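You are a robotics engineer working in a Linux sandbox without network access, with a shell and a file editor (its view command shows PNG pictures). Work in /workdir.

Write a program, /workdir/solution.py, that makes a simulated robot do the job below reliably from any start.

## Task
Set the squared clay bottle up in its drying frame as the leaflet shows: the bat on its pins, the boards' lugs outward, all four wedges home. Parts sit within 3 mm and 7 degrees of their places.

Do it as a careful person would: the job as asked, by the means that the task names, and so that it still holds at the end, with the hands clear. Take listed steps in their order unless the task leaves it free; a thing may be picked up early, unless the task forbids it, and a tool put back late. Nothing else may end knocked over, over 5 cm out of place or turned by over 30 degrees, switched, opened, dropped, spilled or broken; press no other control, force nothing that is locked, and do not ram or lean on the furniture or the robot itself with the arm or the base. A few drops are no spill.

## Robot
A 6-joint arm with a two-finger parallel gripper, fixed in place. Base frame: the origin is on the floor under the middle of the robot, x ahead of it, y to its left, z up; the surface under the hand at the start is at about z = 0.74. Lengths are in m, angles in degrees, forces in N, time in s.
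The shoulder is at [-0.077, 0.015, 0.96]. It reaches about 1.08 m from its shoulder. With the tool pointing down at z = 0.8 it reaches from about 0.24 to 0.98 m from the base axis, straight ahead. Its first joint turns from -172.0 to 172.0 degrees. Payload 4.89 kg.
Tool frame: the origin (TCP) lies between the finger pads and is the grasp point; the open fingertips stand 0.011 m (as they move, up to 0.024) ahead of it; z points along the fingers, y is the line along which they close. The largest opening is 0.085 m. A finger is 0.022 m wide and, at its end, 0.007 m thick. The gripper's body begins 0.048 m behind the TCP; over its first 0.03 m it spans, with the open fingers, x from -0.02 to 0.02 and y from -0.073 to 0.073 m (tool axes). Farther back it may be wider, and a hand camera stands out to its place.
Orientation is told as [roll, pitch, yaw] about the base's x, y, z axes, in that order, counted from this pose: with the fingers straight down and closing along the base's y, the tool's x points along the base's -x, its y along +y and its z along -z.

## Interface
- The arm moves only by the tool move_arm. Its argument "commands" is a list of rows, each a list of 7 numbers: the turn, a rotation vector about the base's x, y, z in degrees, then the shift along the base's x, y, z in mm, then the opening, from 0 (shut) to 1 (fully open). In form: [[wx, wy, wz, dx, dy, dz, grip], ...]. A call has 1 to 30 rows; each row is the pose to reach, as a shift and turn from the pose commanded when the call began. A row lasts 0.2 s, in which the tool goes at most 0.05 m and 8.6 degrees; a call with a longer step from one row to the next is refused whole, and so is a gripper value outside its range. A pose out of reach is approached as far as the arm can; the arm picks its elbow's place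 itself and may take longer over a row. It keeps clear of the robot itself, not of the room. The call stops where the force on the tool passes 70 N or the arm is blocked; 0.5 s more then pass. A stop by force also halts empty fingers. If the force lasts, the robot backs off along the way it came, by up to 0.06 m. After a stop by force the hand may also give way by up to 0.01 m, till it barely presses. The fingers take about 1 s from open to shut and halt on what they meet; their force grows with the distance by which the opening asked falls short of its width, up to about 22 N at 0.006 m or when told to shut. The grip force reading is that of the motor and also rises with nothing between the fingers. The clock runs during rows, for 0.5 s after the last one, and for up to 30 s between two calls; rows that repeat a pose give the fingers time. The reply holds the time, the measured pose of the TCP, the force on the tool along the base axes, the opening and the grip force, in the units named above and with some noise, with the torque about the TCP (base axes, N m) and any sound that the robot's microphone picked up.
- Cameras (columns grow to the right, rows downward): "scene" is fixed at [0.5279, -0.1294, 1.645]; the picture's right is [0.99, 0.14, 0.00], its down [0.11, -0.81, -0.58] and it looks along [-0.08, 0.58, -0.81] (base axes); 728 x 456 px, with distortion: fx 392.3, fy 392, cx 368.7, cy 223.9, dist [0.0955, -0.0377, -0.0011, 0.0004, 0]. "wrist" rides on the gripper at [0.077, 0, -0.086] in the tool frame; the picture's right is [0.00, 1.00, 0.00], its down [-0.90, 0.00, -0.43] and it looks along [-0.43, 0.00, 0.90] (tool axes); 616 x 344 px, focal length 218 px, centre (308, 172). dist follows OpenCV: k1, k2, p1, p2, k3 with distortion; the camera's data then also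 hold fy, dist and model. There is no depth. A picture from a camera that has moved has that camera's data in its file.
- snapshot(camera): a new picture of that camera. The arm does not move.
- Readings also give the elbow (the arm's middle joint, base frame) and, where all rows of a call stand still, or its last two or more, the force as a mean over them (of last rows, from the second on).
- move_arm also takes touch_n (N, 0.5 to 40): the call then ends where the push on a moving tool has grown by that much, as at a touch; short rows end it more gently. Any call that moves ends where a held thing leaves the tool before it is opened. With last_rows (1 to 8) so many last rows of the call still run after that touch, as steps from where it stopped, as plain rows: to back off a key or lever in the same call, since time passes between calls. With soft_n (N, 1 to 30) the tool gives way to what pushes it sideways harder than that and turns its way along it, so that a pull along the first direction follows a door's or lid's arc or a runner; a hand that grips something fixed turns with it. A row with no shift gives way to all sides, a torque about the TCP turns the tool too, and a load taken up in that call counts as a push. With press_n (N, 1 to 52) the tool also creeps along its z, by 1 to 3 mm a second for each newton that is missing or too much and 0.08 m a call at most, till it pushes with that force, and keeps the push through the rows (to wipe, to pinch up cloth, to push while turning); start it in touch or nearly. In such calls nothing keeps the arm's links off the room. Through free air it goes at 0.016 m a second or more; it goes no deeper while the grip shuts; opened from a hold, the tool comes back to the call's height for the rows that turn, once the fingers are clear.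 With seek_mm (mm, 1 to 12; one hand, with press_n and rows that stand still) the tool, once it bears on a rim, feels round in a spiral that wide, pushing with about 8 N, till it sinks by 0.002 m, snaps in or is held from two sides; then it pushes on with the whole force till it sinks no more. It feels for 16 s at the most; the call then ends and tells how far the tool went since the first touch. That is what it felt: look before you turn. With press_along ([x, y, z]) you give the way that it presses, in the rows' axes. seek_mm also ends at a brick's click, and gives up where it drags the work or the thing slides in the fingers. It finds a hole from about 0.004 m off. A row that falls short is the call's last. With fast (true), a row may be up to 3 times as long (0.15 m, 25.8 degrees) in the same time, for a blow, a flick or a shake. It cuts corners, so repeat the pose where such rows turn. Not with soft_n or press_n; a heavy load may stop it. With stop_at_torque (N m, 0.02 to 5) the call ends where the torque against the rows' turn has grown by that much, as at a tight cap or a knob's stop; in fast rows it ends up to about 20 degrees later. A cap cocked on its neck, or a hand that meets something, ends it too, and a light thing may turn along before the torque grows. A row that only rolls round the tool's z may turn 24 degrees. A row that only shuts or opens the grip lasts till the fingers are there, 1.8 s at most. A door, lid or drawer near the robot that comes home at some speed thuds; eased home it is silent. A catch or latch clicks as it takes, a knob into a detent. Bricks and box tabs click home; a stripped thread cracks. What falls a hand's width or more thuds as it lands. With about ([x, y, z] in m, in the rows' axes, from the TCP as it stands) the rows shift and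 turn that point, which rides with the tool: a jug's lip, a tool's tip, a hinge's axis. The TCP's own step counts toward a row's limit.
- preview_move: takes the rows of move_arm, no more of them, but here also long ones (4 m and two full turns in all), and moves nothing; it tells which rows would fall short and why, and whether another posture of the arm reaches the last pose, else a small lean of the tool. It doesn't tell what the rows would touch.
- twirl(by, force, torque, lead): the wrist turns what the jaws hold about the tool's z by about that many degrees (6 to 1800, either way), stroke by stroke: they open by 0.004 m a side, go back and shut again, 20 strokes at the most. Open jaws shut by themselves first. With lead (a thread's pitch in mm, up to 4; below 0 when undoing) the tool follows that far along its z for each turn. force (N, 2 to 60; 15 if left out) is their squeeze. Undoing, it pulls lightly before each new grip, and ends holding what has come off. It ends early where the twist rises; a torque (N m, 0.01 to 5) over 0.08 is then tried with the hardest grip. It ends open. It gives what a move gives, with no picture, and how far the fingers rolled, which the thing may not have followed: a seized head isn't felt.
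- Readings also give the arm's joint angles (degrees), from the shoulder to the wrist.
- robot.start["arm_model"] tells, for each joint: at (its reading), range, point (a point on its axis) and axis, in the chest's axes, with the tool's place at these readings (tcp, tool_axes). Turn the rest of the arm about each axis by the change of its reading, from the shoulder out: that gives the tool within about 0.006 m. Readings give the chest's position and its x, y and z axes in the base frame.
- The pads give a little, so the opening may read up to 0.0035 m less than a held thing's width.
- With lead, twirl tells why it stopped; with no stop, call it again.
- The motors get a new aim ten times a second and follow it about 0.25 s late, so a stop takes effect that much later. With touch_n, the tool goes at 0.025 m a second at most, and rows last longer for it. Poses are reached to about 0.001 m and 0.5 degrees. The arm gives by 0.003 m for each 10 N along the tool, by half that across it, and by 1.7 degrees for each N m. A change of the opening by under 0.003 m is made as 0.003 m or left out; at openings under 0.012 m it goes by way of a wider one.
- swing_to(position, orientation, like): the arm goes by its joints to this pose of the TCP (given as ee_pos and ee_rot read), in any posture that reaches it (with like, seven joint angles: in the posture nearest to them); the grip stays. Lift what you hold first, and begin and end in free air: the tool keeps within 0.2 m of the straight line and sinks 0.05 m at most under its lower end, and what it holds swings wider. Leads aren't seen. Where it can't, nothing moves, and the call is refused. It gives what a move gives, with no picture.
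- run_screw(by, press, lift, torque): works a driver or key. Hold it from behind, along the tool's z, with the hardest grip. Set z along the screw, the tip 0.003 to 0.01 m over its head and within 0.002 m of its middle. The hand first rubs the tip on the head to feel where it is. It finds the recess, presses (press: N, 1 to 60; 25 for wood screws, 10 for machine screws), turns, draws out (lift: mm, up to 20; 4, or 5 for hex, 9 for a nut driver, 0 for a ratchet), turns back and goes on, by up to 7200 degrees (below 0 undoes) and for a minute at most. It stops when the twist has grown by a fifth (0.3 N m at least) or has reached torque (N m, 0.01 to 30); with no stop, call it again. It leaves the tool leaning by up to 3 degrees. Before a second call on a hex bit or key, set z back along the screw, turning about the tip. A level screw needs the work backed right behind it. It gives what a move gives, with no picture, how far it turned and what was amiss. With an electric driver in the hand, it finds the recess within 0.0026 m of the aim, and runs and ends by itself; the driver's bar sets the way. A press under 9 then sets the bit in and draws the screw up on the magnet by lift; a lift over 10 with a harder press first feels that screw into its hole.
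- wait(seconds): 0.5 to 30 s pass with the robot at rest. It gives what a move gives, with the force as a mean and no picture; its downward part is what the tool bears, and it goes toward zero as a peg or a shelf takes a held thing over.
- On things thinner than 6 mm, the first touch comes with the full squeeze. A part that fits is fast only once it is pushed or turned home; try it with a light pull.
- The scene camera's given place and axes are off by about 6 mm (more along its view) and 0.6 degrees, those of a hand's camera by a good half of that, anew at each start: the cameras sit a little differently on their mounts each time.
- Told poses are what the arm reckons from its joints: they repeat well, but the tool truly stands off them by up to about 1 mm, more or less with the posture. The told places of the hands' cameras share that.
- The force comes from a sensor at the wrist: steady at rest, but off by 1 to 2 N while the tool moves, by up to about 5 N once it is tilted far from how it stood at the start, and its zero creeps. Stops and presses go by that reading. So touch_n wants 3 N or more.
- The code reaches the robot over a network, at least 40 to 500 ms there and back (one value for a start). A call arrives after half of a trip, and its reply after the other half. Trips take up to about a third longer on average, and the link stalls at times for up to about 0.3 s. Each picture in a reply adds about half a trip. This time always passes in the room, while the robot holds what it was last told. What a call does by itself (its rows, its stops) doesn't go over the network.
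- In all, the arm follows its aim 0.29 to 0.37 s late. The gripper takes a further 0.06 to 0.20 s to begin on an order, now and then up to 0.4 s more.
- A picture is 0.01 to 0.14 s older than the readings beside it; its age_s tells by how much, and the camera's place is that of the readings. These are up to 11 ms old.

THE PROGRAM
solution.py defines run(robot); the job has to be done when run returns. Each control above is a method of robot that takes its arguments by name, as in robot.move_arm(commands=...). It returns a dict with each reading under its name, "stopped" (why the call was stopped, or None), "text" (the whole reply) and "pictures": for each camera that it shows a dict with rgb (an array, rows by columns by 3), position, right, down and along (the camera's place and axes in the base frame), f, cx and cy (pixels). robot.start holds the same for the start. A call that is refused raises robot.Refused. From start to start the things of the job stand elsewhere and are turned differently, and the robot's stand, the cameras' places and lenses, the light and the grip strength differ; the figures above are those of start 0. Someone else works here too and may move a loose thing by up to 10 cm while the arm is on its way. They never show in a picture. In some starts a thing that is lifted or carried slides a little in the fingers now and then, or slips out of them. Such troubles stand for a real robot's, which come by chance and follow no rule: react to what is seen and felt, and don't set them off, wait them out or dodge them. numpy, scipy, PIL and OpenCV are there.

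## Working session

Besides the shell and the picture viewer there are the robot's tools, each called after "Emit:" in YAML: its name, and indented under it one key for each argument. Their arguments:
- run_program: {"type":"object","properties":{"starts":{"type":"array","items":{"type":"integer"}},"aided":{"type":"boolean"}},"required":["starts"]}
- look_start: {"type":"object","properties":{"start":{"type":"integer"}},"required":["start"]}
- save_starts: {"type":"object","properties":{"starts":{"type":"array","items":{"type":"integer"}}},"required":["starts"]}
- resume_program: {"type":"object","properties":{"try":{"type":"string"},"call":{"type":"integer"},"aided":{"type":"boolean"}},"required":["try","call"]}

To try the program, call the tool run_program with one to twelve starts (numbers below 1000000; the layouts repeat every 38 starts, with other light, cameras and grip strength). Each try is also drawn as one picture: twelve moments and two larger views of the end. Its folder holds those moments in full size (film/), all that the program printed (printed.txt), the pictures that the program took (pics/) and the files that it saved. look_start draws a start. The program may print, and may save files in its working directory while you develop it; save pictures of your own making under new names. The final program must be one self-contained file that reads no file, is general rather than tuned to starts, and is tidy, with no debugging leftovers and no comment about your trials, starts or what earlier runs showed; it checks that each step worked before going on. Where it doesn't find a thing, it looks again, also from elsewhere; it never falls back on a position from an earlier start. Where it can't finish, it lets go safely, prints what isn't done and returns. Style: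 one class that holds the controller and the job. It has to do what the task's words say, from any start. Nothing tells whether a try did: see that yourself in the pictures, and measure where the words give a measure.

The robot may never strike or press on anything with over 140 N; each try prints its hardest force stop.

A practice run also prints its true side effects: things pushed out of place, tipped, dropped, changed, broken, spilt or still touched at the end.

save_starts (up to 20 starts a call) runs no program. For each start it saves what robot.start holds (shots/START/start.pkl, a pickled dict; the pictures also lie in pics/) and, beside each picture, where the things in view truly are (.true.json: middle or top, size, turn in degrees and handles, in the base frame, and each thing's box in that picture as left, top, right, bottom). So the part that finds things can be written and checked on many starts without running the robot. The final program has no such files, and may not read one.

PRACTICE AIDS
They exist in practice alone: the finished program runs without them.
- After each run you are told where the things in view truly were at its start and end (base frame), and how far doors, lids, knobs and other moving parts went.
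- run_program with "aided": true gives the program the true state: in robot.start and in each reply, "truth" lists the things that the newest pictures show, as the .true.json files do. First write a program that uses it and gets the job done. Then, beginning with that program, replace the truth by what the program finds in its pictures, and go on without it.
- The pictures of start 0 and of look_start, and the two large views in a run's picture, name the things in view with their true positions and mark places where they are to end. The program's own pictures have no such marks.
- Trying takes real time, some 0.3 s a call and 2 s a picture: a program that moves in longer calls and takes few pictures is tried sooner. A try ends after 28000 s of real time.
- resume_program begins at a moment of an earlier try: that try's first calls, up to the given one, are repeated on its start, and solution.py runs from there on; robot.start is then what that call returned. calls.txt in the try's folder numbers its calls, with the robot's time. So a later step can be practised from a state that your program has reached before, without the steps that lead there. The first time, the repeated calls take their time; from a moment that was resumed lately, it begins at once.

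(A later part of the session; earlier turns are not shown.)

```bash
cd /workdir; sed -n 1,360p src/f_job.py
```

```text
# ---------------------------------------------------------------- the job

def step(name, shape, anchor, pose, turns, way, side=0):
    """A step of the leaflet: a thing of this shape is to sit at pose in its anchor, on one of the anchor's sides."""
    outer = turn(z=90 * side)
    return Record(name=name, shape=shape, anchor=anchor, poses=[outer @ pose @ turn(z=angle) for angle in turns],
                  way=placed(outer, np.array(way, float)))


def board_step(side):
    seat = shift(0, SLOT_RADIUS, -SLOT_DEPTH)
    return step(f"board {side + 1}", BOARD, BAT, seat, [0], [(0, 18, 42), (0, 0.3, 22.5)], side)


def wedge_step(side):
    seat = shift(0, 39.1, COLLAR_HEIGHT)
    return step(f"wedge {side + 1}", WEDGE, COLLAR, seat, [0], [(0, 8, 62), (0, 1.8, 38)], side)


SQUARE = (0, 90, 180, 270)
STEPS = [step("bat", BAT, WHEEL, shift(z=BAT_HEIGHT), (0, 180), [(0, 0, 40), (0, 0, 19)]),
         board_step(0), board_step(1),
         step("bottle", BOTTLE, BAT, shift(-0.3, 0.3), SQUARE, [(30, -30, 18), (3, -3, 6), (0, 0, 3.5)]),
         board_step(2), board_step(3),
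         step("collar", COLLAR, BAT, shift(z=LUG_TOP - SLOT_DEPTH), SQUARE, [(0, 0, 95), (0, 0, 29)]),
         *map(wedge_step, range(4))]
COUNTS = [(WHEEL, 1), (BAT, 1), (BOTTLE, 1), (COLLAR, 1), (RACK, 1), (BOARD, 4), (WEDGE, 4)]
# Views over the table: azimuth from the wheel's, distance from the base, the camera's heading and its slant.
SURVEY = [(28, 720, -90, 0), (20, 840, 0, 24), (16, 560, 0, 0), (-2, 700, 90, 0), (-12, 840, 0, 24),
          (-22, 700, -90, 0), (-28, 500, 0, 0), (-36, 820, 0, 24), (-44, 680, 90, 0)]
# Changes to a view that the arm can't take, the least first: of distance, slant and heading.
STAND_INS = sorted(product((0, 60, 130, -40), (0, -12, 12, -22), (0, 18, -18, 38, -38, 65, -65)),
                   key=lambda change: norm(np.divide(change, (40, 10, 25))))
TRAVEL_HEIGHT = 1000.0
# Shifts along and across a slot that are tried where a thing doesn't go in.
HOPS = [(0, 0), (0, 2), (0, -2), (2, 0), (-2, 0), (0, 4.5), (0, -4.5), (4, 0), (-4, 0), (0, 7), (0, -7)]
# Spreads of fits: of a thing in the fingers, and of one on the frame.
IN_HAND, SLID = (1.5, 0.15, 1.5, 0.15, 0.2, 0.2), (1.5, 3, 1.5, 0.4, 0.2, 3)
SEATED, STILL = (0.1, 0.1, 0.5, 0.5, 0.5, 0.15), (0.01, 0.01, 0.1, 0.2, 0.2, 0.02)
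PARTS, RACKS = ("bat", "board", "bottle", "collar", "wedge"), ("board rack", "wedge rack")
LIGHT = ("board", "wedge")
MOST_MOVES, MOST_MISHAPS = 80, 8


def among(thing, things):
    return any(thing is other for other in things)


class Job:
    """Controls the arm and does the job. InterruptedError is a mishap that another attempt may get over."""

    def __init__(self, robot):
        self.robot = robot
        self.things, self.room = [], None
        self.mount, self.camera_offsets = MOUNT, []
        self.held, self.grip, self.last_seen = None, None, None
        self.opening, self.tries = FULLY_OPEN, 0
        self.read(robot.start)

    # ------------------------------------------------------------ moving

    def read(self, reply):
        axes = Rotation.from_euler("xyz", reply["ee_rot"], degrees=True).as_matrix() @ DOWN[:3, :3]
        self.tool = frame(axes, 1000 * np.asarray(reply["ee_pos"]))
        self.width = 1000 * reply["grip_width"]
        self.force = np.asarray(reply.get("mean force", reply["force"]))
        if self.held:
            self.held.pose = self.tool @ self.grip.hold

    def send(self, poses, **options):
        """Runs through the poses, one row each. False if the arm stopped early or fell short."""
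        size = 30 if options else 20
        for first in range(0, len(poses), size):
            rows = poses[first:first + size]
            commands = [np.hstack([*difference(self.tool, pose), self.opening / FULLY_OPEN]).tolist() for pose in rows]
            try:
                reply = self.robot.move_arm(commands=commands, **options)
            except self.robot.Refused as refusal:
                raise InterruptedError("a move was refused") from refusal
            self.read(reply)
            if self.held and self.width < self.grip.width - 4:
                lost, self.held, self.opening = self.held, None, self.grip.opening
                self.lose(lost, middle(lost))
                raise InterruptedError(f"the {lost.shape.name} slipped out of the fingers")
            if reply["stopped"] or apart(self.tool, rows[-1])[1] > 12:
                return False
        return True

    def follow(self, poses):
        """Moves through free air."""
        rows, last = [], self.tool
        for pose, following in zip(poses, poses[1:] + [None]):
            if following is None or (np.array(apart(last, following)) > (7.5, 30)).any():
                rows += line(last, pose, 30)
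                last = pose
        if not self.send(rows + rows[-1:]):
            self.send(line(self.tool, raised(self.tool, self.tool[2, 3] + 40), 10))
            raise InterruptedError("the arm was stopped on its way")

    def feel(self, poses, force=4.0, pace=1.5):
        """Creeps through the poses. False if it touched something before the last."""
        return self.send(polyline([self.tool, *poses], pace, 1.0), touch_n=force)

    def set_opening(self, opening):
        self.opening = float(np.clip(opening, 0, FULLY_OPEN))
        self.send([self.tool] * 3)

    def weigh(self):
        self.send([self.tool] * 6)
        return -self.force[2]

    def measure(self, tools):
        load = skin_of(self.held.shape, self.grip.hold) if self.held else None
        return leeway(tools, self.grip.width if self.held else self.opening, self.obstacles(), self.room, load)

    def way_to(self, tool):
        far = apart(self.tool, tool)[1] > 130
        return route(self.tool, tool, self.measure, 18.0, TRAVEL_HEIGHT if far and not self.held else 0.0)

    def go(self, tool):
        path = self.way_to(tool)
        if path is None:
            raise InterruptedError("there is no free way")
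        self.follow(path)

    # ------------------------------------------------------------ looking

    def all(self, shape):
        return [thing for thing in self.things if thing.shape is shape]

    def others(self, thing):
        return [other for other in self.things if other is not thing]

    def obstacles(self):
        return self.others(self.held)

    def snap(self):
        data = self.robot.snapshot(camera="wrist")["pictures"]["wrist"]
        camera = told_camera(data)
        self.camera_offsets.append(np.concatenate(difference(camera, self.tool @ MOUNT)))
        tool = tool_from_camera(camera, np.mean(self.camera_offsets[:13], 0))
        picture = make_picture(data, tool, self.width, self.mount)
        picture.told = camera
        return picture

    def look(self, target, distance, headings, slant):
        """Pictures of a spot from about these headings, which count from the way out from the base."""
        pictures = []
        for heading in headings:
            views = [viewpoint(target, distance + back, bearing(target) + heading + aside, slant + flatter)
                     for back, flatter, aside in STAND_INS]
            found = self.measure(views)
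            paths = (self.way_to(views[index]) for index in np.flatnonzero((found.gap > 30) & (found.slack > 2))[:8])
            path = next(filter(None, paths), None)
            if path:
                self.follow(path)
                pictures.append(self.snap())
        return pictures

    def close_look(self, thing):
        return self.look(middle(thing), 200 + thing.shape.radius, (-55, 55), 28)

    def spot_wheel(self):
        """Roughly where the wheel is: the bluest disc of its size."""
        azimuth = bearing(self.robot.start["ee_pos"])
        self.follow([raised(self.tool, 1110.0)])
        self.follow(arc(self.tool, viewpoint(polar(660, azimuth), 620, azimuth, 14)))
        picture = self.snap()
        grid = level_grid(polar(660, azimuth, 785), 700, 4.0)
        blueness, valid = from_above(picture, picture.tones[..., 2].copy(), grid, 70)
        blueness = np.where(valid, np.minimum(blueness - np.median(blueness[valid]), 0.6), 0).astype(np.float32)
        radii = 4 * np.hypot(*np.mgrid[-32:33, -32:33])
        disc, rim = radii < 95, (radii > 101) & (radii < 125)
        match = cv2.filter2D(blueness, -1, disc / disc.sum() - rim / rim.sum())
        match[np.abs(norm(grid[..., :2], axis=2) - 690) > 210] = 0
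        return grid.reshape(-1, 3)[match.argmax()].astype(float)

    def sweep(self, wheel, variation):
        """Pictures of the whole work area. Each variation stands a little elsewhere."""
        azimuth = bearing(wheel) + (0, 7, -7)[variation % 3]
        views = [(polar(radius + (0, 60, -60)[variation % 3], azimuth + aside), 430, azimuth + aside + heading, slant)
                 for aside, radius, heading, slant in SURVEY]
        views += [(wheel, 300, azimuth + heading, slant) for heading, slant in ((-90, 20), (0, 29), (90, 20))]
        pictures = []
        for target, height, heading, slant in views:
            view = viewpoint(target, height / np.cos(np.radians(slant)), heading, slant)
            path = self.way_to(view) if self.room else arc(self.tool, view)
            if path and posture(path).slack.min() > 0:
                self.follow(path)
                pictures.append(self.snap())
        return pictures

    def missing(self):
        return [(shape, count - len(self.all(shape))) for shape, count in COUNTS if len(self.all(shape)) < count]

    def is_double(self, trial, thing=None):
        """Whether a fit has ended on another known thing of its kind."""
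        return any(coincide(trial, other, 0.6) for other in self.all(trial.shape) if other is not thing)

    def add_missing(self, pictures, centre, reach, unusual):
        fields = edge_fields(pictures, centre, reach)
        for shape, count in self.missing():
            found = find(shape, count, self.things, pictures, fields, unusual)
            for thing in found:
                refine = orient_wheel if shape is WHEEL else settle
                refine(thing, nearest_pictures(pictures, middle(thing)), self.things + found)
            self.things += [thing for thing in found if not self.is_double(thing)]
        self.add_supports(pictures)

    def add_supports(self, pictures):
        """The bat's stand and the wedges' rack, which are known by what they bear."""
        for bat in self.all(BAT):
            if abs(bat.pose[2, 3] - STAND_TOP - BAT_HEIGHT) < 3:
                self.things = [thing for thing in self.things if thing.shape is not STAND]
                self.things.append(Record(shape=STAND, pose=shift(*bat.pose[:2, 3], TABLE)))
        for stand in self.all(STAND):
            follow_stand(stand, nearest_pictures(pictures, middle(stand), 3), self.others(stand))
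        racked = [wedge for wedge in self.all(WEDGE)
                  if wedge.level and wedge.pose[2, 2] > 0.9 and not self.on_wheel(wedge)]
        if racked and not any(off_slot(racked[-1].pose, rack) < 17 for rack in self.all(WEDGE_RACK)):
            self.things = [thing for thing in self.things if thing.shape is not WEDGE_RACK]
            self.things.append(rack_of(racked[::-1], pictures, self.things))
        for rack in self.all(WEDGE_RACK):
            orient_rack(rack, nearest_pictures(pictures, middle(rack)), self.others(rack))
            for wedge in racked:
                wedge.pose = min((wedge.pose @ flip for flip in WEDGE.flips), key=lambda pose: off_slot(pose, rack))

    def survey(self):
        """Calibrates the camera, finds the parts and maps the table."""
        spot = self.spot_wheel()
        pictures = []
        for variation in range(3):
            pictures += self.sweep(spot, variation)
            if variation == 0:
                for picture in pictures:
                    picture.tool = tool_from_camera(picture.told, np.mean(self.camera_offsets, 0))
                    set_mount(picture, MOUNT)
                self.mount = calibrate(pictures)
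            self.add_missing(pictures, polar(700, bearing(spot) - 8), 640, variation > 0)
            if variation < 2:
                self.things = [thing for thing in self.things if thing.shape is not BOARD or thing.score > 0.4]
            if not self.missing():
                self.room = map_room(pictures, self.things, middle(self.all(WHEEL)[0]))
                return
        raise RuntimeError(f"I can't find every {self.missing()[0][0].name}")

    def lose(self, thing, spot):
        self.things = self.others(thing)
        self.last_seen = np.array([spot[0], spot[1], TABLE + 30])

    def hunts(self):
        """Pictures, with the square they cover: round where a thing was last seen, further off, everywhere."""
        spot, wheel = self.last_seen, middle(self.all(WHEEL)[0])
        yield self.look(spot, 370, (-75, 0, 75), 22), spot, 190
        yield self.look(spot, 520, (-110, -35, 35, 110), 22), spot, 380
        for variation in range(2):
            yield self.sweep(wheel, variation), polar(700, bearing(wheel) - 8), 640

    def search(self):
        """Looks for lost things. A doubtful find has to bear a closer look."""
        for pictures, centre, reach in self.hunts():
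            known = list(self.things)
            if pictures:
                self.add_missing(pictures, centre, reach, True)
            for thing in [thing for thing in self.things if thing.shape.name in PARTS and not among(thing, known)]:
                if thing.score < DOUBTFUL or not thing.level:
                    if not self.refit(thing, self.close_look(thing)):
                        self.things = self.others(thing)
            if not self.missing():
                return
        raise RuntimeError(f"I can't find every {self.missing()[0][0].name}")

    def refit(self, thing, pictures):
        """Fits a resting thing anew; False if the pictures don't show it there."""
        way, others = way_of(thing), self.others(thing)
        variants = [turn(), *way.variants] if thing.shape is BOARD and not thing.level else [turn()]
        trial = best_fit(thing.shape, [thing.pose @ variant for variant in variants], pictures, others,
                         way.spread if thing.level else FREE)
        if ambiguous(thing) and trial.score < DOUBTFUL:
            shake(trial, pictures, others)
        kept = thing.level and apart(trial.pose, thing.pose)[0] < 20
        settle(trial, pictures, others, min(thing.lead, 25.0) * kept)
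        faint = trial.score < 0.6 * min(thing.score, 0.55)
        if faint or not plausible(trial, way, pictures) or self.is_double(trial, thing):
            return False
        vars(thing).update(vars(trial))
        return True

    def notice_moves(self, pictures):
        """Drops from the map what these pictures should show clearly, but don't."""
        for thing in self.things:
            close = [picture for picture in pictures if norm(picture.camera[:3, 3] - middle(thing)) < 450]
            if thing.shape.name in PARTS + RACKS and not self.on_wheel(thing):
                share, count = agreement(thing, close, self.things)
                if share < 0.13 and count > 120:
                    self.lose(thing, middle(thing))
        if self.missing():
            raise InterruptedError(f"a {self.missing()[0][0].name} is not where it was")

    def inspect(self, thing):
        """Looks at a thing from near by, and from all round if it is not clear which way round it lies."""
        pictures = self.close_look(thing)
        there = self.refit(thing, pictures)
        if there and thing.lead < 18 and ambiguous(thing):
            pictures += self.look(middle(thing), 110 + thing.shape.radius, (120, 0, -120), 32)
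            there = self.refit(thing, pictures)
        if not there:
            self.lose(thing, middle(thing))
        self.notice_moves(pictures)
        self.add_supports(pictures)
        return pictures

    # ------------------------------------------------------------ taking and placing

    def back_off(self):
        self.follow(line(self.tool, self.tool @ shift(z=-HOVER), 10))

    def has_moved(self, thing, picture):
        trial = Record(shape=thing.shape, pose=thing.pose)
        others = self.others(thing)
        fit(trial, [picture], others, SEATED, reaches=(3, 1.5))
        share, count = agreement(trial, [picture], others)
        return share < 0.4 * thing.score and count > 20

    def take(self, plan, pictures):
        """Grips and lifts a thing. A grasp that fails is thought less of from then on."""
        thing, grasp = plan.thing, plan.grasp
        grasp.cost += 1.5
        self.set_opening(grasp.opening)
        self.go(thing.pose @ grasp.tool @ shift(z=-HOVER))
        picture = self.snap()
        if self.has_moved(thing, picture):
            raise InterruptedError(f"the {thing.shape.name} has been moved")
        fit(thing, pictures + [picture], self.things, BEDDED if thing.level else FREE, reaches=(2, 1.5))
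        target = thing.pose @ grasp.tool
        if not self.feel([target @ shift(z=-25), target], pace=2.5):
            if apart(self.tool, target)[1] > 3:
                self.back_off()
                raise InterruptedError("the fingers met something on their way in")
            self.follow([self.tool @ shift(z=-1.5)])
        if self.has_moved(thing, self.snap()):
            self.back_off()
            raise InterruptedError(f"the {thing.shape.name} has been moved")
        empty = self.weigh()
        self.set_opening(grasp.width - 9)
        if abs(self.width - grasp.width) > 3.5:
            self.set_opening(grasp.opening)
            self.back_off()
            raise InterruptedError(f"the fingers didn't get the {thing.shape.name}")
        grasp.cost -= 1.5
        hold = inv(self.tool) @ thing.pose
        hold[1, 3] = inv(grasp.tool)[1, 3]
        self.held = thing
        self.grip = Record(hold=hold, width=self.width, opening=grasp.opening, origin=thing.pose, slid=False)
        ends = [self.tool] + [shift(*way) @ self.tool for way in plan.out]
        self.follow(polyline(ends, 8))
        if thing.shape.name in LIGHT and self.weigh() > empty + 2.4:
            self.feel(ends[-2::-1], 6.0)
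```

```bash
cd /workdir; sed -n 360,700p src/f_job.py
```

```text
            self.feel(ends[-2::-1], 6.0)
            self.let_go()
            raise InterruptedError(f"something hangs on the {thing.shape.name}")

    def fit_hold(self, picture, slides, spread):
        """The best fit of the held thing after one of these swings about the pads, shifts aside and sags."""
        pivot = picture.tool @ shift(z=12) @ turn(y=bearing(-picture.tool[2, [2, 0]]))
        held = picture.tool @ self.grip.hold
        starts = [nudged(held, pivot, (0, swing, 0, aside, 0, sag)) for swing, aside, sag in slides]
        return best_fit(self.held.shape, starts, [picture], self.obstacles(), spread, pivot)

    def tour(self):
        """Three poses that turn the held thing to and fro, with as much room round it as can be had."""
        centre, best, best_gap = shift(*middle(self.held)), [self.tool] * 3, 0.0
        for yaws, rise, heading in product(((-16, 16), (32, 16), (-32, -16), (0, 0)), (0, 15, 40), (45, 135)):
            tools = [shift(*polar(aside, heading, rise)) @ centre @ turn(z=yaw) @ inv(centre) @ self.tool
                     for aside, yaw in zip((-9, 9, 0), (*yaws, 0))]
            found = self.measure(tools)
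            gap = min(found.gap.min(), found.height.min())
            if gap > 7:
                return tools
            if gap > best_gap:
                best, best_gap = tools, gap
        return best

    def measure_hold(self, spot):
        """Sees how the thing sits in the fingers, against three backgrounds.
        Gives each likely hold with the edges that go with it: two if it is not clear whether the thing has slid."""
        pictures = []
        for tool in self.tour():
            self.follow([tool])
            pictures.append(self.snap())
        picture = overlaid(pictures)
        turned_over = self.grip.origin[2, :3] @ self.held.pose[2, :3] < 0.8
        slides = product((0, 4, -4, 9, -9), (0, 4, -4) if turned_over else (0,), (0, 3, 6, 10))
        same, slid = self.fit_hold(picture, [(0, 0, 0)], IN_HAND), self.fit_hold(picture, slides, SLID)
        pads = inv(self.grip.hold) @ shift(z=12)
        swing, slide = difference(same.pose @ pads, slid.pose @ pads)
        gain = slid.score - same.score - 0.02 * max(0.0, norm(swing) - 3) - 0.04 * max(0.0, norm(slide[:2]) - 0.5)
        likely = [slid, same] if gain > (0.0 if self.grip.slid else 0.06) else [same]
        self.grip.hold, self.held.pose = inv(picture.tool) @ likely[0].pose, likely[0].pose
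        if self.held.shape is WEDGE:
            self.check_blade(likely[0], picture)
        self.check_anchor(spot.anchor, pictures[-1])
        return [(inv(picture.tool) @ fitted.pose, edge_offsets(fitted, picture, self.obstacles()))
                for fitted in likely[:2 if gain < 0.14 else 1]]

    def check_blade(self, fitted, picture):
        """Out of the rack, a wedge shows for certain on which side its blade is."""
        twin = best_fit(WEDGE, [fitted.pose @ WEDGE_FLIP], [picture], self.obstacles(), SLID)
        if twin.score > fitted.score + 0.1:
            self.grip.hold, self.held.pose = inv(picture.tool) @ twin.pose, twin.pose
            raise InterruptedError("the wedge is the wrong way round in the fingers")

    def check_anchor(self, anchor, picture):
        if anchor is FLOOR or anchor.shape is WHEEL:
            return
        fit(anchor, [picture], self.things, STILL, reaches=(3, 2, 1.5))
        share, count = agreement(anchor, [picture], self.things)
        if anchor.shape.name in RACKS and share < 0.2 and count > 60:
            self.lose(anchor, middle(anchor))
            raise InterruptedError(f"the {anchor.shape.name} has been moved")

    def edges_kept(self, picture):
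        """The share of the held thing's edges that are just where they were when it was measured."""
        held = Record(shape=self.held.shape, pose=picture.tool @ self.grip.hold)
        before, now = self.grip.edges, edge_offsets(held, picture, self.obstacles())
        both = np.isfinite(before) & ~np.isnan(now)
        return ((np.abs(now[both] - before[both]) < 0.6).sum() + 3) / (both.sum() + 3)

    def short_of(self, spot):
        return (self.held.pose - spot.anchor.pose @ spot.pose)[2, 3]

    def tool_for(self, spot, pose, x=0.0, y=0.0, z=0.0):
        """The tool pose that brings the held thing to a pose at this spot, shifted along the spot's level axes."""
        axes = turn(z=bearing(pose[:, 0]))[:3, :3]
        return spot.anchor.pose @ shift(*axes @ (x, y, z)) @ pose @ inv(self.grip.hold)

    def insert(self, spot, hops):
        """Brings the held thing to the entry and feels it home, trying each hop aside. If it fails, it draws back."""
        def lifted(extra=0.0):
            return shift(z=max(0.0, entry - self.short_of(spot)) + extra) @ self.tool

        entry = (spot.way[-1] - spot.pose)[2, 3]
        self.feel([self.tool_for(spot, pose) for pose in spot.way], pace=3.0)
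        picture = self.snap()
        self.grip.slid = self.edges_kept(picture) < 0.38
        if not self.grip.slid:
            self.check_anchor(spot.anchor, picture)
            for x, y in hops:
                self.feel([lifted(), self.tool_for(spot, spot.way[-1], x, y)], 6.0)
                self.feel([self.tool_for(spot, spot.pose, x, y, -4)], pace=1.2)
                if spot.anchor is FLOOR:
                    return True
                if self.short_of(spot) < max(entry - 11, 4.0):
                    if self.short_of(spot) > 1.8 and entry > 11:
                        self.feel([self.tool_for(spot, spot.pose, x / 2, y / 2, -5)], 14.0, 1.2)
                    if self.short_of(spot) < 6:
                        return True
        self.follow(polyline([self.tool, lifted(8), self.tool_for(spot, spot.way[0], z=8)], 8))
        return False

    def let_go(self):
        self.held = None
        self.set_opening(self.grip.opening)
        self.back_off()

    def put(self, places):
        """Puts the held thing in the best of these places."""
        tool = inv(self.grip.hold)
        costs = placing_costs(tool, self.grip.opening, places, self.obstacles(), self.room) if places else []
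        if min(costs, default=np.inf) == np.inf:
            raise InterruptedError(f"the {self.held.shape.name} sits too badly in the fingers")
        spot = places[np.argmin(costs)]
        self.go(self.tool_for(spot, spot.way[0]))
        for count in (1, 3, 5, len(HOPS)):
            for hold, edges in self.measure_hold(spot):
                self.grip.hold, self.grip.edges = hold, edges
                if self.insert(spot, HOPS[:count]):
                    self.held.pose, self.held.level = spot.anchor.pose @ spot.pose, True
                    return self.let_go()
        raise InterruptedError(f"the {self.held.shape.name} doesn't go in")

    def set_aside(self, attempt):
        """Puts the held thing down: in a rack, on the table or where it came from; at last, just as it is held."""
        places = self.table_places(self.held)
        if attempt == 0:
            for spot in places:
                spot.cost += 6
            places += rack_places(self.held.shape, self.obstacles())
            if self.held.shape.name in ("bat", "bottle", "collar"):
                places.append(place(FLOOR, self.grip.origin, [(0, 0, LIFT), (0, 0, 10)], 3.0))
        if attempt < 2:
            return self.put(places)
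        for spot in places[:1]:
            way = (middle(Record(shape=self.held.shape, pose=spot.pose)) - middle(self.held)) * [1, 1, 0]
            self.follow(self.way_to(shift(*way) @ self.tool) or [self.tool])
        self.feel([shift(z=TABLE - 8 - lowest(self.held)) @ self.tool], pace=2.0)
        self.lose(self.held, middle(self.held))
        self.let_go()

    def drag(self, plan):
        """Pushes or draws a thing along with shut fingers. Afterwards it has to be looked for."""
        self.set_opening(0)
        self.go(shift(z=SKIM) @ plan.tool @ shift(z=-HOVER))
        if self.has_moved(plan.thing, self.snap()):
            raise InterruptedError(f"the {plan.thing.shape.name} has been moved")
        touched = not self.feel([shift(z=SKIM) @ plan.tool], pace=2.5) \
            or not self.feel([shift(z=-5 * plan.press) @ plan.tool])
        begin = shift(z=-2 * touched * plan.press) @ self.tool
        arrived = apart(begin, plan.tool)[1] < (15 if plan.press else 3)
        if arrived:
            self.feel([begin, shift(*plan.way) @ begin], 25.0 if plan.press else 8.0, 6.0)
            self.follow([shift(z=SKIM + 3) @ self.tool])
        self.back_off()
        self.lose(plan.thing, middle(plan.thing) + 0.7 * arrived * plan.way)
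        if not arrived:
            raise InterruptedError("the fingers met something on their way in")

    # ------------------------------------------------------------ the steps

    def on_wheel(self, thing):
        return any(norm((middle(thing) - middle(wheel))[:2]) < 90 and lowest(thing) > 778 for wheel in self.all(WHEEL))

    def places_of(self, step):
        return [place(anchor, pose, step.way) for anchor in self.all(step.anchor) for pose in step.poses]

    def table_places(self, thing):
        return table_places(thing.shape, self.others(thing), self.room, middle(thing))

    def misses(self, thing, step):
        """By how many degrees and mm a thing is off its place."""
        centre = shift(*thing.shape.middle)
        return min((apart(thing.pose @ centre, spot.anchor.pose @ spot.pose @ centre) for spot in self.places_of(step)),
                   default=(180.0, np.inf))

    def sitter(self, step, angle=6.0, distance=3.0):
        """The thing that is in this step's place, if any."""
        return next((thing for thing in self.all(step.shape) if self.on_wheel(thing)
                     and (np.array(self.misses(thing, step)) < (angle, distance)).all()), None)

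    def confirm(self, thing, step, pictures):
        """Weighs a thing's sitting in its place against its standing proud, askew or the wrong way round."""
        seat = min((spot.anchor.pose @ spot.pose for spot in self.places_of(step)),
                   key=lambda pose: apart(pose, thing.pose)[0])
        others = self.others(thing)
        home = best_fit(thing.shape, [seat], pictures, others, SEATED)
        starts = [shift(z=z) @ seat for z in (0, 6, 13, 21)] + [seat @ flip for flip in thing.shape.flips[2:3]]
        rival = best_fit(thing.shape, starts, pictures, others, FREE)
        clearly = evidence(rival, pictures, others) > 1.3 * evidence(home, pictures, others) + 25
        best = rival if clearly else home
        thing.pose, thing.score, thing.level = best.pose, best.score, not clearly
        if best.score < 0.2 and agreement(best, pictures, others)[1] > 40:
            self.lose(thing, middle(thing))

    def check_frame(self, steps, headings):
        pictures = self.look(middle(self.all(WHEEL)[0]) + 90 * UP, 270, headings, 30)
        for step in STEPS:
            thing = self.sitter(step, 15.0, 25.0)
            if thing and (among(step, steps) or step.shape.name in ("bat", "collar")):
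                self.confirm(thing, step, pictures)
                if step.shape is BAT and thing.pose[:2, 1] @ thing.pose[:2, 3] < 0:
                    thing.pose = thing.pose @ turn(z=180)
        self.notice_moves(pictures)

    def stopovers(self, thing, step):
        """The places in a rack from which a thing can go straight to its step."""
        others, places = self.others(thing), []
        for spot in rack_places(thing.shape, others):
            stood = Record(shape=thing.shape, pose=spot.anchor.pose @ spot.pose)
            onward = choose(stood, thing.shape.grasps, self.places_of(step), others, self.room)
            if onward:
                spot.cost = max(0.0, onward.cost - 4)
                places.append(spot)
        return places

    def best_plan(self, things, places_for, any_grasp=True):
        plans = []
        for thing in things:
            places = places_for(thing)
            for options in [thing.shape.grasps] + thing.shape.other_grasps * any_grasp:
                plans.append(choose(thing, options, places, self.things, self.room))
        return min(filter(None, plans), key=lambda plan: plan.cost, default=None)

    def plan(self, things, step):
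        """Takes one of the things to its place or, if that is too tight, to where it can be taken better; or None."""
        ways = [(0, lambda thing: self.places_of(step)), (4, lambda thing: self.stopovers(thing, step)),
                (5 + self.tries, self.table_places)]
        best = None
        for toll, places_for in ways:
            if best is None or best.cost > toll + 2:
                plan = self.best_plan(things, places_for, any_grasp=toll > 0)
                if plan and (best is None or plan.cost + toll < best.cost):
                    best, plan.cost = plan, plan.cost + toll
        return best

    def move_away(self, thing):
        """Puts a thing on a free spot of the table. False if it can't be taken."""
        pictures = self.inspect(thing)
        plan = self.best_plan([thing], self.table_places)
        if plan:
            self.take(plan, pictures)
            self.put(plan.places)
        return plan is not None

    def make_room(self, thing):
        """Draws a lying thing that can't be taken to a better spot, or moves a neighbour out of the way."""
        def gap_to(other):
            return gaps(skin_of(thing.shape, thing.pose), [other], reach=70.0).min()

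        plan = drag_plan(thing, self.things, self.room, self.tries)
        if plan:
            return self.drag(plan)
        for other in sorted(self.loose(), key=gap_to):
            if other is not thing and gap_to(other) < 70 and self.move_away(other):
                return None
        raise InterruptedError(f"there is no room to take the {thing.shape.name}")

    def loose(self):
        """The parts that are not in their places."""
        done = [self.sitter(step) for step in STEPS]
        return [thing for thing in self.things if thing.shape.name in PARTS and not among(thing, done)]

    def in_the_way(self, step):
        """The loose things of other kinds that this step's thing would meet on its way in."""
        spot = self.places_of(step)[0]
        path = spot.way + polyline([*spot.way, spot.pose], 8)
        points = skin_of(step.shape, spot.anchor.pose @ np.array(path))
        return [thing for thing in self.loose() if thing.shape is not step.shape and gaps(points, [thing]).min() < 6]

    def advance(self, step):
        """Does a move towards a step. What is in its way goes first, then what lies on the frame out of place."""
        for thing in self.in_the_way(step)[:1]:
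            return self.move_away(thing) or self.make_room(thing)
        free = [thing for thing in self.loose() if thing.shape is step.shape]
        free = [thing for thing in free if self.on_wheel(thing)] or free
        plan = len(free) > 1 and self.plan(free, step)
        thing = plan.thing if plan else free[0]
        pictures = self.inspect(thing)
        if self.sitter(step):
            return None
        plan = self.plan([thing], step)
        if plan is None:
            return self.make_room(thing)
        self.take(plan, pictures)
        self.put(plan.places)
        return self.check_frame([step], (-50, 50)) if self.on_wheel(thing) else None

    def undone(self):
        return [step for step in STEPS if not self.sitter(step)]

    def work(self):
        step, checked, mishaps, failed_puts = None, False, 0, 0
        for _ in range(MOST_MOVES):
            try:
                if self.room is None:
                    self.survey()
                elif self.held:
                    failed_puts += 1
                    self.set_aside(failed_puts - 1)
                elif self.missing():
                    self.search()
                elif self.undone():
                    self.tries = self.tries + 1 if step is self.undone()[0] else 1
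                    step, checked, failed_puts = self.undone()[0], False, 0
                    self.advance(step)
                    mishaps = 0
                elif not checked:
                    self.check_frame(STEPS, (-125, -45, 45, 125))
                    checked = True
                else:
                    return
            except InterruptedError as mishap:
                mishaps += 1
                if mishaps > MOST_MISHAPS:
                    raise RuntimeError(str(mishap)) from mishap
                print(f"Trying again: {mishap}.")
        raise RuntimeError("too much has gone wrong")

    def finish(self):
        """Leaves the hand empty and clear of the work."""
        for attempt in range(3):
            with suppress(InterruptedError):
                if self.held:
                    self.set_aside(attempt)
        with suppress(InterruptedError):
            self.follow(line(self.tool, raised(self.tool, max(self.tool[2, 3], 1080.0)), 20))


def run(robot):
    job = Job(robot)
    try:
        job.work()
        print("The drying frame is set up.")
    except (RuntimeError, InterruptedError) as trouble:
        print(f"Giving up: {trouble}. Not done: {', '.join(step.name for step in job.undone()) or 'the last check'}.")
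    job.finish()
```

```bash
cd /workdir; cat w/t_x.py; cat w/st.py; cat w/mkstate.py; cat w/tv.py; ls w/case_* | head -60; ls runs
```

```text
import sys; sys.path.insert(0,'/workdir/w')
from tv import *
LEAF=make_shape('leaflet',[np.concatenate([section(210,-96.5,96.5,0),section(210,36,39,265)])],pitch=6)
ims=[]
for run in ('031_start2007','029_start2002','029_start2004'):
    d,L,T=trace(run); leaf=next(t for n,kw,r in L if not isinstance(r,str) for t in r.get('truth') or [] if t['name']=='leaflet')
    t=Record(shape=LEAF,pose=shift(*np.array(leaf['centre'][:2])*1e3,740)@turn(z=leaf['yaw']))
    P=[tpic(run,n)[0] for n in sorted(T)[:13]]; P.sort(key=lambda p:-len(outline(t,p).index))
    print(run,leaf,[len(outline(t,p).index) for p in P])
    ims+=[overlay(p,[t],1,gain=1.0) for p in P[:3]]
mont(ims,'/workdir/w/m1.png',3,1)
import sys; sys.path.insert(0,'/workdir/w')
from rl import *
ALL={s.name:s for s in (BOARD,WEDGE,COLLAR,BOTTLE,BAT,WHEEL,STAND,RACK,WEDGE_RACK)}
def load(f):
    S=pickle.load(open(f,'rb')); J=Job.__new__(Job); J.held=None; J.tries=1; J.room=S['room']; J.tool=S['tool']; J.opening=39.
    J.things=[Record(shape=ALL[n],pose=p,score=s,level=l,lead=50) for n,p,s,l in S['things']]; return J
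def draw(J,f='w/m1.png',sc=4):
    r=J.room; im=np.zeros(r.clear.shape+(3,),np.uint8); im[r.clear>0]=(70,70,70); im[r.inside>0]=(120,140,160)
    im=cv2.resize(im,None,fx=sc,fy=sc,interpolation=cv2.INTER_NEAREST)
    for t in J.things:
        for s in t.shape.solids:
            p=((placed(t.pose,s)[:,:2]-r.corner)/r.step+.5)*sc; cv2.polylines(im,[cv2.convexHull(p.round().astype(np.int32))],True,(0,0,255) if t.shape is WEDGE else (255,255,255),1)
    cv2.imwrite(f,im[::-1])
"""mkstate.py run n ... : replays a run's survey for the room map, takes the things from the trace at picture n -> w/case_<start>_<n>.pkl"""
import sys,pickle; sys.path.insert(0,'/workdir/w')
from replay import replay
from rl import readlog,eepose
run=sys.argv[1]; d,L=readlog(run); T={e['n']:e for e in pickle.load(open(d+'/trace.pkl','rb'))}
first=min(n for n,e in T.items() if e['by']=='refit')
leaf=next((t for n,kw,r in L if not isinstance(r,str) for t in r.get('truth') or [] if t['name']=='leaflet'),None)
J=replay(run,first,own=True)['J']
for n in map(int,sys.argv[2:]):
    e=T[n]
    pickle.dump(dict(leaf=leaf,room=J.room,tool=e['tool'],things=[(s,p,sc,True) for s,p,sc,h in e['things']]),open('/workdir/w/case_%s_%d.pkl'%(run.split('start')[1],n),'wb'))
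"""tv.py run n1 n2 ... : overlays of traced pictures (by call number)"""
import sys; sys.path.insert(0,'/workdir/w')
from rl import *
ALL={s.name:s for s in (BOARD,BAT,BOTTLE,COLLAR,WEDGE,RACK,WEDGE_RACK,WHEEL,STAND)}
_c={}
def trace(run):
    if run not in _c:
        d,L=readlog(run); _c[run]=d,L,{e['n']:e for e in pickle.load(open(d+'/trace.pkl','rb'))}
    return _c[run]
def tpic(run,n):
    d,L,T=trace(run); e=T[n]
    p=make_picture(withrgb(L[n][2]['pictures']['wrist']),e['tool'],e['opening'],inv(e['tool'])@e['camera'])
    K=[Record(shape=ALL[s],pose=P.copy(),score=sc,held=h) for s,P,sc,h in e['things']]
    return p,K
if __name__=='__main__':
    a=sys.argv[1:]; raw='-r' in a; full='-f' in a; a=[x for x in a if x[0]!='-']; run=a[0]; ims=[]
    if len(a)==1: print([(n,e['by']) for n,e in trace(run)[2].items()]); sys.exit()
    for n in map(int,a[1:]):
        p,K=tpic(run,n); im=overlay(p,[] if raw else K,1 if full else 2)
        if not full: im=im[40:620,300:932]
        cv2.putText(im,str(n),(5,20),0,0.6,(0,255,255),2); ims.append(im)
    mont(ims,'/workdir/w/m1.png',2 if full or len(ims) in (2,4) else 3,1)
w/case_2001_30.pkl
w/case_2002_30.pkl
w/case_2003_30.pkl
w/case_2004_29.pkl
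w/case_2005_29.pkl
w/case_2006_29.pkl
w/case_2007_29.pkl
w/case_2007_445.pkl
w/case_2008_29.pkl
w/case_2009_1015.pkl
w/case_2009_29.pkl
w/case_2009_963.pkl
w/case_2009_989.pkl
w/case_2010_30.pkl
w/case_2011_30.pkl
w/case_2011_334.pkl
w/case_2012_1179.pkl
w/case_2012_30.pkl
w/case_2013_30.pkl
w/case_2013_656.pkl
w/case_2013_673.pkl
w/case_2013_735.pkl
w/case_2014_29.pkl
002_start1
004_start10
005_start22
006_start22
007_start22
010_start0
011_start10
011_start11
011_start12
011_start14
011_start15
011_start18
011_start19
011_start2
011_start20
011_start4
011_start5
011_start9
012_start18
013_start18
014_start18
015_start18
016_start0
016_start2
016_start7
017_start11
017_start14
017_start15
017_start16
017_start19
017_start2
017_start24
017_start25
017_start30
017_start4
017_start6
017_start9
018_start14
018_start24
018_start30
018_start6
019_start11
019_start2
019_start4
019_start6
019_start9
020_start1
020_start10
020_start12
020_start3
020_start5
020_start8
021_start13
021_start16
021_start17
021_start19
021_start20
021_start21
022_start13
023_start0
023_start13
023_start15
023_start18
023_start22
023_start7
024_start23
024_start25
024_start26
024_start27
024_start28
024_start7
025_start29
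025_start31
025_start32
025_start33
025_start34
025_start35
026_start26
026_start28
026_start32
026_start35
026_start36
026_start37
027_start138
027_start239
027_start340
027_start441
027_start542
027_start643
028_start1000
028_start1003
028_start1006
028_start239
028_start441
028_start643
029_start2001
029_start2002
029_start2003
029_start2004
029_start2005
029_start2006
030_start2007
030_start2008
030_start2009
030_start2010
030_start2011
030_start2012
031_start2007
031_start2009
031_start2011
031_start2012
031_start2013
031_start2014
```

```bash
cd /workdir; cat dev/drop.py dev/trace.py dev/log.py; cat w/t_survey.py; cat w/t_one.py; cat w/rl.py
```

```text
_DROP=Record(rng=None,left=None,count=0)
_ODDS={'bat':.3,'bottle':.25,'collar':.5,'board':.22,'wedge':.4}
_take0,_send0=Job.take,Job.send
def _take(self,plan,pictures):
    if _DROP.rng is None: _DROP.rng=np.random.default_rng(int(abs(self.mount).sum()*1e6)%2**31)
    _DROP.left=None
    if _DROP.count<6 and _DROP.rng.random()<_ODDS[plan.thing.shape.name]: _DROP.left=int(_DROP.rng.integers(5,42))
    return _take0(self,plan,pictures)
def _send(self,poses,**options):
    moving=apart(poses[0],poses[-1])[1]>0.01 or apart(self.tool,poses[0])[1]>0.01
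    if options and self.held: _DROP.left=None
    if not self.held or _DROP.left is None or not moving: return _send0(self,poses,**options)
    if _DROP.left>=len(poses):
        _DROP.left-=len(poses); return _send0(self,poses)
    k,_DROP.left=_DROP.left,None; _DROP.count+=1
    if k: _send0(self,poses[:k])
    lost,self.held=self.held,None; self.opening=min(85.,self.grip.opening+(0 if lost.shape is BAT else 4))
    _send0(self,[self.tool]*6)
    self.lose(lost,middle(lost))
    raise InterruptedError(f"(test) let the {lost.shape.name} fall")
Job.take,Job.send=_take,_send
import traceback as _tb
_F=open('trace.txt','w'); _J=Record(job=None,pics=[],robot=None,truth={},t0=0)
def _p(*a): print('[%d t%.0f]'%(_J.robot.n,_J.robot.last.get('t',0) if 't' in _J.robot.last else _J.t0),*a,flush=True,file=_F)
def _pose(T): return '(%.1f %.1f %.1f | %s)'%(*T[:3,3],' '.join('%.1f'%v for v in Rotation.from_matrix(T[:3,:3]).as_rotvec(degrees=True)))
def _rel(A,B):
    return _pose(inv(A)@B)
def _state(job): return [(t.shape.name,t.pose.copy(),getattr(t,'score',0),t is job.held) for t in job.things]
def _wrap(name,after=None,before=None):
    if not hasattr(Job,name): return
    f=getattr(Job,name)
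    def g(self,*a,**k):
        c=before(self,*a,**k) if before else None
        try: r=f(self,*a,**k)
        finally:
            for p in _J.pics[::-1][:14]:
                if name not in('snap','read','send','follow','feel') and p['open']:
                    p['by']=name; p['open']=name in('look','fit_hold','confirm','lose')
                    if 'picture' in p: p['tool'],p['camera']=p['picture'].tool,p['picture'].camera
                    p['things']=[(n,p['tool']@self.grip.hold if h else T,sc,h) for n,T,sc,h in _state(self)]
                    if not p['open']: p.pop('picture',None)
        if after: after(self,r,c,*a,**k)
        return r
    setattr(Job,name,g)
def _snap(s,r,c):
    _J.pics.append(dict(n=_J.robot.n,picture=r,open=True,things=_state(s),by='',tool=r.tool,camera=r.camera,opening=r.opening))
def _read(s,r,c,reply): _J.t0=reply['t']
_wrap('snap',_snap); _wrap('read',_read)
def _th(t): return '%s%s %.2f L%.0f t%.0f%s'%(t.shape.name,middle(t).round().astype(int).tolist(),getattr(t,'score',0),getattr(t,'lead',0),np.degrees(np.arccos(np.clip(t.pose[2,2],-1,1))),'' if getattr(t,'level',1) else '~')
_wrap('advance',before=lambda s,st:_p('=====',st.name))
_wrap('add_missing',lambda s,r,c,*a:_p('found',', '.join(_th(t) for t in s.things if not among(t,c)),'| missing',[(a.name,n) for a,n in s.missing()]),lambda s,*a:list(s.things))
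_wrap('refit',lambda s,r,c,t,*a,**k:_p('refit',r,_th(t),'moved',_rel(c,t.pose)),lambda s,t,*a,**k:t.pose.copy())
def _hm(s,r,c,t,p):
    tr=Record(shape=t.shape,pose=t.pose); O=[o for o in s.things if o is not t]; fit(tr,[p],O,SEATED,reaches=(3,1.5))
    _p('  there %.2f n%d'%agreement(tr,[p],O),'of %.2f'%t.score,'!! MOVED' if r else '')
_wrap('has_moved',_hm)
_wrap('weigh',lambda s,r,c:(_p('  weight %.2f'%(r-_J.w),'!!' if r-_J.w>1.9 else '') if s.held else setattr(_J,'w',r)))
_wrap('look',lambda s,r,c,t,d,h,sl:_p('  !! views',len(r),'of',len(h)) if len(r)<len(h) else None)
_wrap('inspect'); _wrap('set_opening'); _wrap('notice_moves')
_wrap('lose',before=lambda s,t,*a:_p('!! lose',_th(t)))
_wrap('search',before=lambda s:_p('!! search',s.last_seen.round()))
_wrap('set_aside',before=lambda s,*a:_p('!! set aside',*a))
_wrap('take',before=lambda s,plan,*a:_p('take',plan.thing.shape.name,'cost %.1f'%plan.cost,'to',getattr(plan.places[0].anchor.shape,'name','!! table'),'grasp',_pose(plan.grasp.tool),'out',len(plan.out)))
def _tip(s,a,b):
    d=inv(shift(z=12))@b@inv(a)@shift(z=12); return _pose(d)
def _mh(s,r,c,spot):
    same,slid=_J.fits[-2:]; ch=apart(same.pose,s.held.pose)[1]>1e-6
    _p('  hold same %.2f slid %.2f'%(same.score,slid.score),_rel(same.pose,slid.pose),'chg',_rel(c,s.grip.hold),'w%.1f'%s.width,('!! SLID' if apart(same.pose,slid.pose)[1]>1.3 else 'slid') if ch else ''); _J.fits=[]
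_J.fits=[]
_wrap('fit_hold',lambda s,r,c,*a:_J.fits.append(r))
_wrap('measure_hold',_mh,lambda s,*a:s.grip.hold.copy())
_wrap('edges_kept',lambda s,r,c,p:_p('  kept %.2f of %d'%(r,np.isfinite(s.grip.edges).sum()),'!!' if r<.5 else ''))
_wrap('check_anchor',lambda s,r,c,a,p:_p('  anchor %.2f n%d'%agreement(a,[p],s.things),'%.1fd/%.1f'%apart(c,a.pose),'!!') if a.shape and a.shape is not WHEEL and (apart(c,a.pose)[1]>1.2 or agreement(a,[p],s.things)[0]<.35) else None,lambda s,a,p:a.pose.copy())
_wrap('insert',lambda s,r,c,spot,h:_p('  insert',getattr(spot.anchor.shape,'name','floor'),len(h),r,'short %.1f'%s.short_of(spot),'' if r else '!!'))
_wrap('drag',lambda s,r,c,p:_p('!! dragged',s.tool[:3,3].round(),s.force),lambda s,p:_p('!! drag',_th(p.thing),p.way.round(),_pose(p.tool)))
_wrap('move_away',before=lambda s,t:_p('!! move away',_th(t)))
_wrap('make_room',before=lambda s,t:_p('!! make room',_th(t)))
def _feel(s,r,c,poses,*a,**k):
    d=apart(poses[-1],s.tool)[1]
    if not r and (d>5.5 or a): _p('  feel',a,'left %.1f'%d,'!!' if d>6.5 else '')
_wrap('feel',_feel)
def _cf(s,r,c,t,st,P):
    a,d=s.misses(t,st); _p('confirm',st.name,'%.1fd/%.1f s%.2f'%(a,d,t.score),'' if t.level else '!! RIVAL','!!' if a>4 or d>2.2 else '')
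_wrap('confirm',_cf)
_print=print
def print(*a,**k):
    if 'file' in k: _print(*a,**k)
    else: _p('!! say',*a); _print(*a)
_run=run
def run(robot):
    _J.robot=robot=_Logged(robot); t=_time.time()
    try: _run(robot)
    except Exception as e: _p(_tb.format_exc()[-1500:]); print(repr(e))
    finally:
        _p('end; real %.0f s, cpu %.0f s, pictures %d, MB %d'%(_time.time()-t,_time.process_time(),len(_J.pics),__import__('resource').getrusage(0).ru_maxrss//1024)); robot.save()
        if type(robot.r).__name__!='Replay':
            with open('trace.pkl','wb') as f: _pickle.dump([{k:p[k] for k in('n','by','things','tool','camera','opening')} for p in _J.pics],f)
import pickle as _pickle, time as _time
cv2.setNumThreads(1)
np.set_printoptions(precision=2, suppress=True, linewidth=170)
class _Logged:
    def __init__(s, robot):
        s.r=robot; s.Refused=robot.Refused; s.start=robot.start; s.n=0; s.L=[]; s.extra=[]
        s._put('start',{},robot.start)
    def _put(s,name,kw,r):
        s.last=r
        s.L.append((name,kw,r if isinstance(r,str) else {**r,'pictures':{c:{k:v for k,v in p.items() if k!='rgb'} for c,p in r.get('pictures',{}).items()}}))
    def save(s):
        if type(s.r).__name__=='Replay': return
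        with open('log.pkl','wb') as f: _pickle.dump(s.L,f)
    def __getattr__(s,name):
        def call(**kw):
            s.n+=1
            try: r=getattr(s.r,name)(**kw)
            except s.Refused as e: s._put(name,kw,str(e)); raise
            s._put(name,kw,r); return r
        return call
"""the survey's finding, with the current code, on the first sweep of logged runs"""
import sys,re; sys.path.insert(0,'/workdir/w')
from tv import *
import tv
def th(t): return '%s%s %.2f'%(t.shape.name,middle(t).round().astype(int).tolist(),getattr(t,'score',0))
for d in sys.argv[1:]:
    d=os.path.abspath(d); tv._c.clear(); _,L,T=trace(d); txt=open(d+'/trace.txt').read().split('\n')
    n1=int(re.match(r'\[(\d+)',txt[0])[1]); ns=[n for n in T if 3<n<=n1]; P=[tpic(d,n)[0] for n in ns]; K=tpic(d,ns[-1])[1]
    J=Job.__new__(Job); J.things=[]; J.held=None; J.room=None
    J.add_missing(P,polar(700,bearing(middle([k for k in K if k.shape is WHEEL][0]))-8),640,False)
    def twin(a,B): return any(b.shape is a.shape and norm(middle(a)-middle(b))<4 and (a.shape not in(BOARD,WEDGE,WEDGE_RACK) or apart(a.pose,b.pose)[0]<15) for b in B)
    print(os.path.basename(d),'missing',[(s.name,n) for s,n in J.missing()],'new',[th(t) for t in J.things if not twin(t,K)],'gone',[th(t) for t in K if not twin(t,J.things)],flush=True)
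"""t_one.py run n0 n1 x,y,z(truth) spot reach kind: which guesses come near the truth"""
import sys; sys.path.insert(0,'/workdir/w')
from tv import *
run,n0,n1=sys.argv[1],int(sys.argv[2]),int(sys.argv[3]); tru=np.array(eval(sys.argv[4]),float); spot=np.array(eval(sys.argv[5]),float); reach=float(sys.argv[6]); shape=ALL[sys.argv[7]]
d,L,T=trace(run); ns=[n for n in sorted(T) if n0<n<=n1]; P=[tpic(run,n)[0] for n in ns]
K=tpic(run,max(n for n in T if n<=n0))[1]; K=[k for k in K if not k.held]
K=[k for k in tpic(run,n1)[1] if any(k.shape is j.shape and norm(middle(k)-middle(j))<3 for j in K)]
print(ns,len(K))
F=edge_fields(P,spot,reach)
for i,way in enumerate(shape.rests):
    G=guesses(shape,way.pose,way.levels,way.period,F,40); D=[norm(middle(Record(shape=shape,pose=g))-tru) for g in G]
    j=int(np.argmin(D))
    if D[j]<30:
        out=[]
        for k,(t,w,near) in enumerate(islice(candidates(shape,way,K,P,F),10)): out.append('%.2f/%.0f%s'%(t.score,norm(middle(t)-tru),'' if plausible(t,w,near) else 'x'))
        print(i,'rank',j,'d %.0f'%D[j],out,flush=True)
import sys,pickle,glob,json,os,time; sys.path.insert(0,'/workdir/w')
from sol import *
import sol
from mont import mont
np.set_printoptions(precision=2, suppress=True, linewidth=170)
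def rundir(r): return r if r.startswith('/') else sorted(glob.glob(f'/workdir/runs/*{r}'))[-1]
def readlog(r):
    d=rundir(r); L=pickle.load(open(d+'/log.pkl','rb'))
    files={c:iter(sorted(glob.glob(f'{d}/pics/*_{c}.png'),key=lambda f:int(os.path.basename(f).split('_')[0]))) for c in ('wrist','scene')}
    for n,kw,r in L:
        if not isinstance(r,str):
            for c,p in r['pictures'].items(): p['file']=next(files[c],None)
    return d,L
def withrgb(p): return {**p,'rgb':cv2.imread(p['file'])[...,::-1].copy()}
def eepose(r): return frame(Rotation.from_euler('xyz',r['ee_rot'],degrees=True).as_matrix()@DOWN[:3,:3],np.array(r['ee_pos'])*1e3)
def truth_pose(t):
    c=np.array(t['centre'])*1e3; n=t['name']; Y=turn(z=t['yaw'])
    if n=='drying board': return 'board',shift(*c)@Y@turn(x=t.get('tilt',0))@turn(z=180)@shift(0,-4,-58)
    if n=='slotted bat': return 'bat',shift(*c)@Y@shift(z=13.5)
    if n=='squared clay bottle': return 'bottle',shift(*c)@Y@shift(z=-75)
    if n=='wooden collar': return 'collar',shift(*c)@Y@shift(z=-8)
    if n=='red wedge': return 'wedge',shift(*c)@Y@turn(z=180)@shift(0,-6.3,7)
    if n=='board rack': return 'rack',shift(*c)@Y@shift(z=-13)
    if n=='wedge rack': return 'wedge rack',shift(*c)@Y@shift(z=-22)
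    return n,shift(*c)@Y
def survey_pics(r,n=13):
    d,L=readlog(r); P=[]; truth={}
    for i,(nm,kw,rep) in enumerate(L):
        if isinstance(rep,str): continue
        if len(P)>=n: break
        for t in rep.get('truth') or []: truth[(t['name'],tuple(t['centre']))]=t
        if nm=='snapshot':
            data=withrgb(rep['pictures']['wrist']); p=make_picture(data,T,85.,MOUNT); p.told=told_camera(data); P.append(p)
        elif 'ee_pos' in rep: T=eepose(rep)
    offs=np.array([np.concatenate(difference(p.told,p.tool@MOUNT)) for p in P]); off=offs.mean(0)
    for p in P: p.tool=tool_from_camera(p.told,off); set_mount(p,MOUNT)
    return P,[truth_pose(t) for t in truth.values()],offs
def cached(r):
    d=rundir(r); P,tr,offs=survey_pics(r); f=d+'/cal.pkl'
    if not os.path.exists(f): pickle.dump((calibrate(P[1:]),740.),open(f,'wb'))
    m,tz=pickle.load(open(f,'rb'))
    for p in P: set_mount(p,m)
    return P,tr,tz
SETS=lambda:[os.path.dirname(f) for f in sorted(glob.glob('/workdir/runs/01[01]_*/log.pkl'),key=lambda f:int(f.split('start')[1].split('/')[0]))]
SH={'board':BOARD,'bat':BAT,'bottle':BOTTLE,'collar':COLLAR,'wedge':WEDGE,'rack':RACK,'wedge rack':WEDGE_RACK}
def nameof(t): return [k for k,v in {**SH,'wheel':WHEEL,'stand':STAND}.items() if v is t.shape][0]
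def overlay(p,things,sc=1,focus=None,size=300,gain=1.2):
    im=np.clip(p.rgb[...,::-1]*gain,0,255).astype(np.uint8); lo=np.zeros(2,int)
    if focus is not None:
        uv=project(p,placed(focus.pose,focus.shape.points))[0]; c=np.clip((uv.min(0)+uv.max(0))/2,0,[615,343]); r=min(170,max(np.ptp(uv,axis=0))/2+8)
        lo=np.maximum(c-r,0).astype(int); im=im[lo[1]:int(c[1]+r),lo[0]:int(c[0]+r)]; sc=size/(2*r)
    im=cv2.resize(im,None,fx=sc,fy=sc,interpolation=cv2.INTER_CUBIC)
    for t in things:
        s=outline(t,p,things,1.6 if sc>1.5 else 3)
        if len(s.index)<1: continue
        o,m=snap_to_edges(s,1.5); m=m*np.exp(-.5*(o/.7)**2)
        for u,k in zip((s.pixels-lo+.5)*sc-.5,m): cv2.circle(im,tuple((u*16).astype(int)),8,(0,255,0) if k>.4 else (255,0,255),-1,cv2.LINE_AA,4)
    return im
def old22(run):
    X=[0.0083,0.0371,-0.0588,-1.1533,0.4767,5.3777]; m=shift(*X[3:])@MOUNT@turn(*X[:3])
    log=[e for e in pickle.load(open(f'/workdir/runs/{run}/log.pkl','rb')) if e['cam']=='wrist']; P=[]
    for e in log:
        p=make_picture(e['pic'],eepose(e['read']),e['read']['grip_width']*1e3,MOUNT); p.told=told_camera(e['pic']); p.name=e['name']; P.append(p)
    off=np.mean([np.concatenate(difference(p.told,p.tool@MOUNT)) for p in P],0)
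    for p in P: p.tool=tool_from_camera(p.told,off); set_mount(p,m)
    return P

def alt_board(T):
    c=placed(T,np.array([[0,4,58.]]))[0]; tilt=np.degrees(np.arccos(T[2,2])); Y=turn(z=bearing(-T[:,0]))
    return shift(*c)@Y@turn(x=-tilt)@turn(z=180)@shift(0,-4,-58)
```

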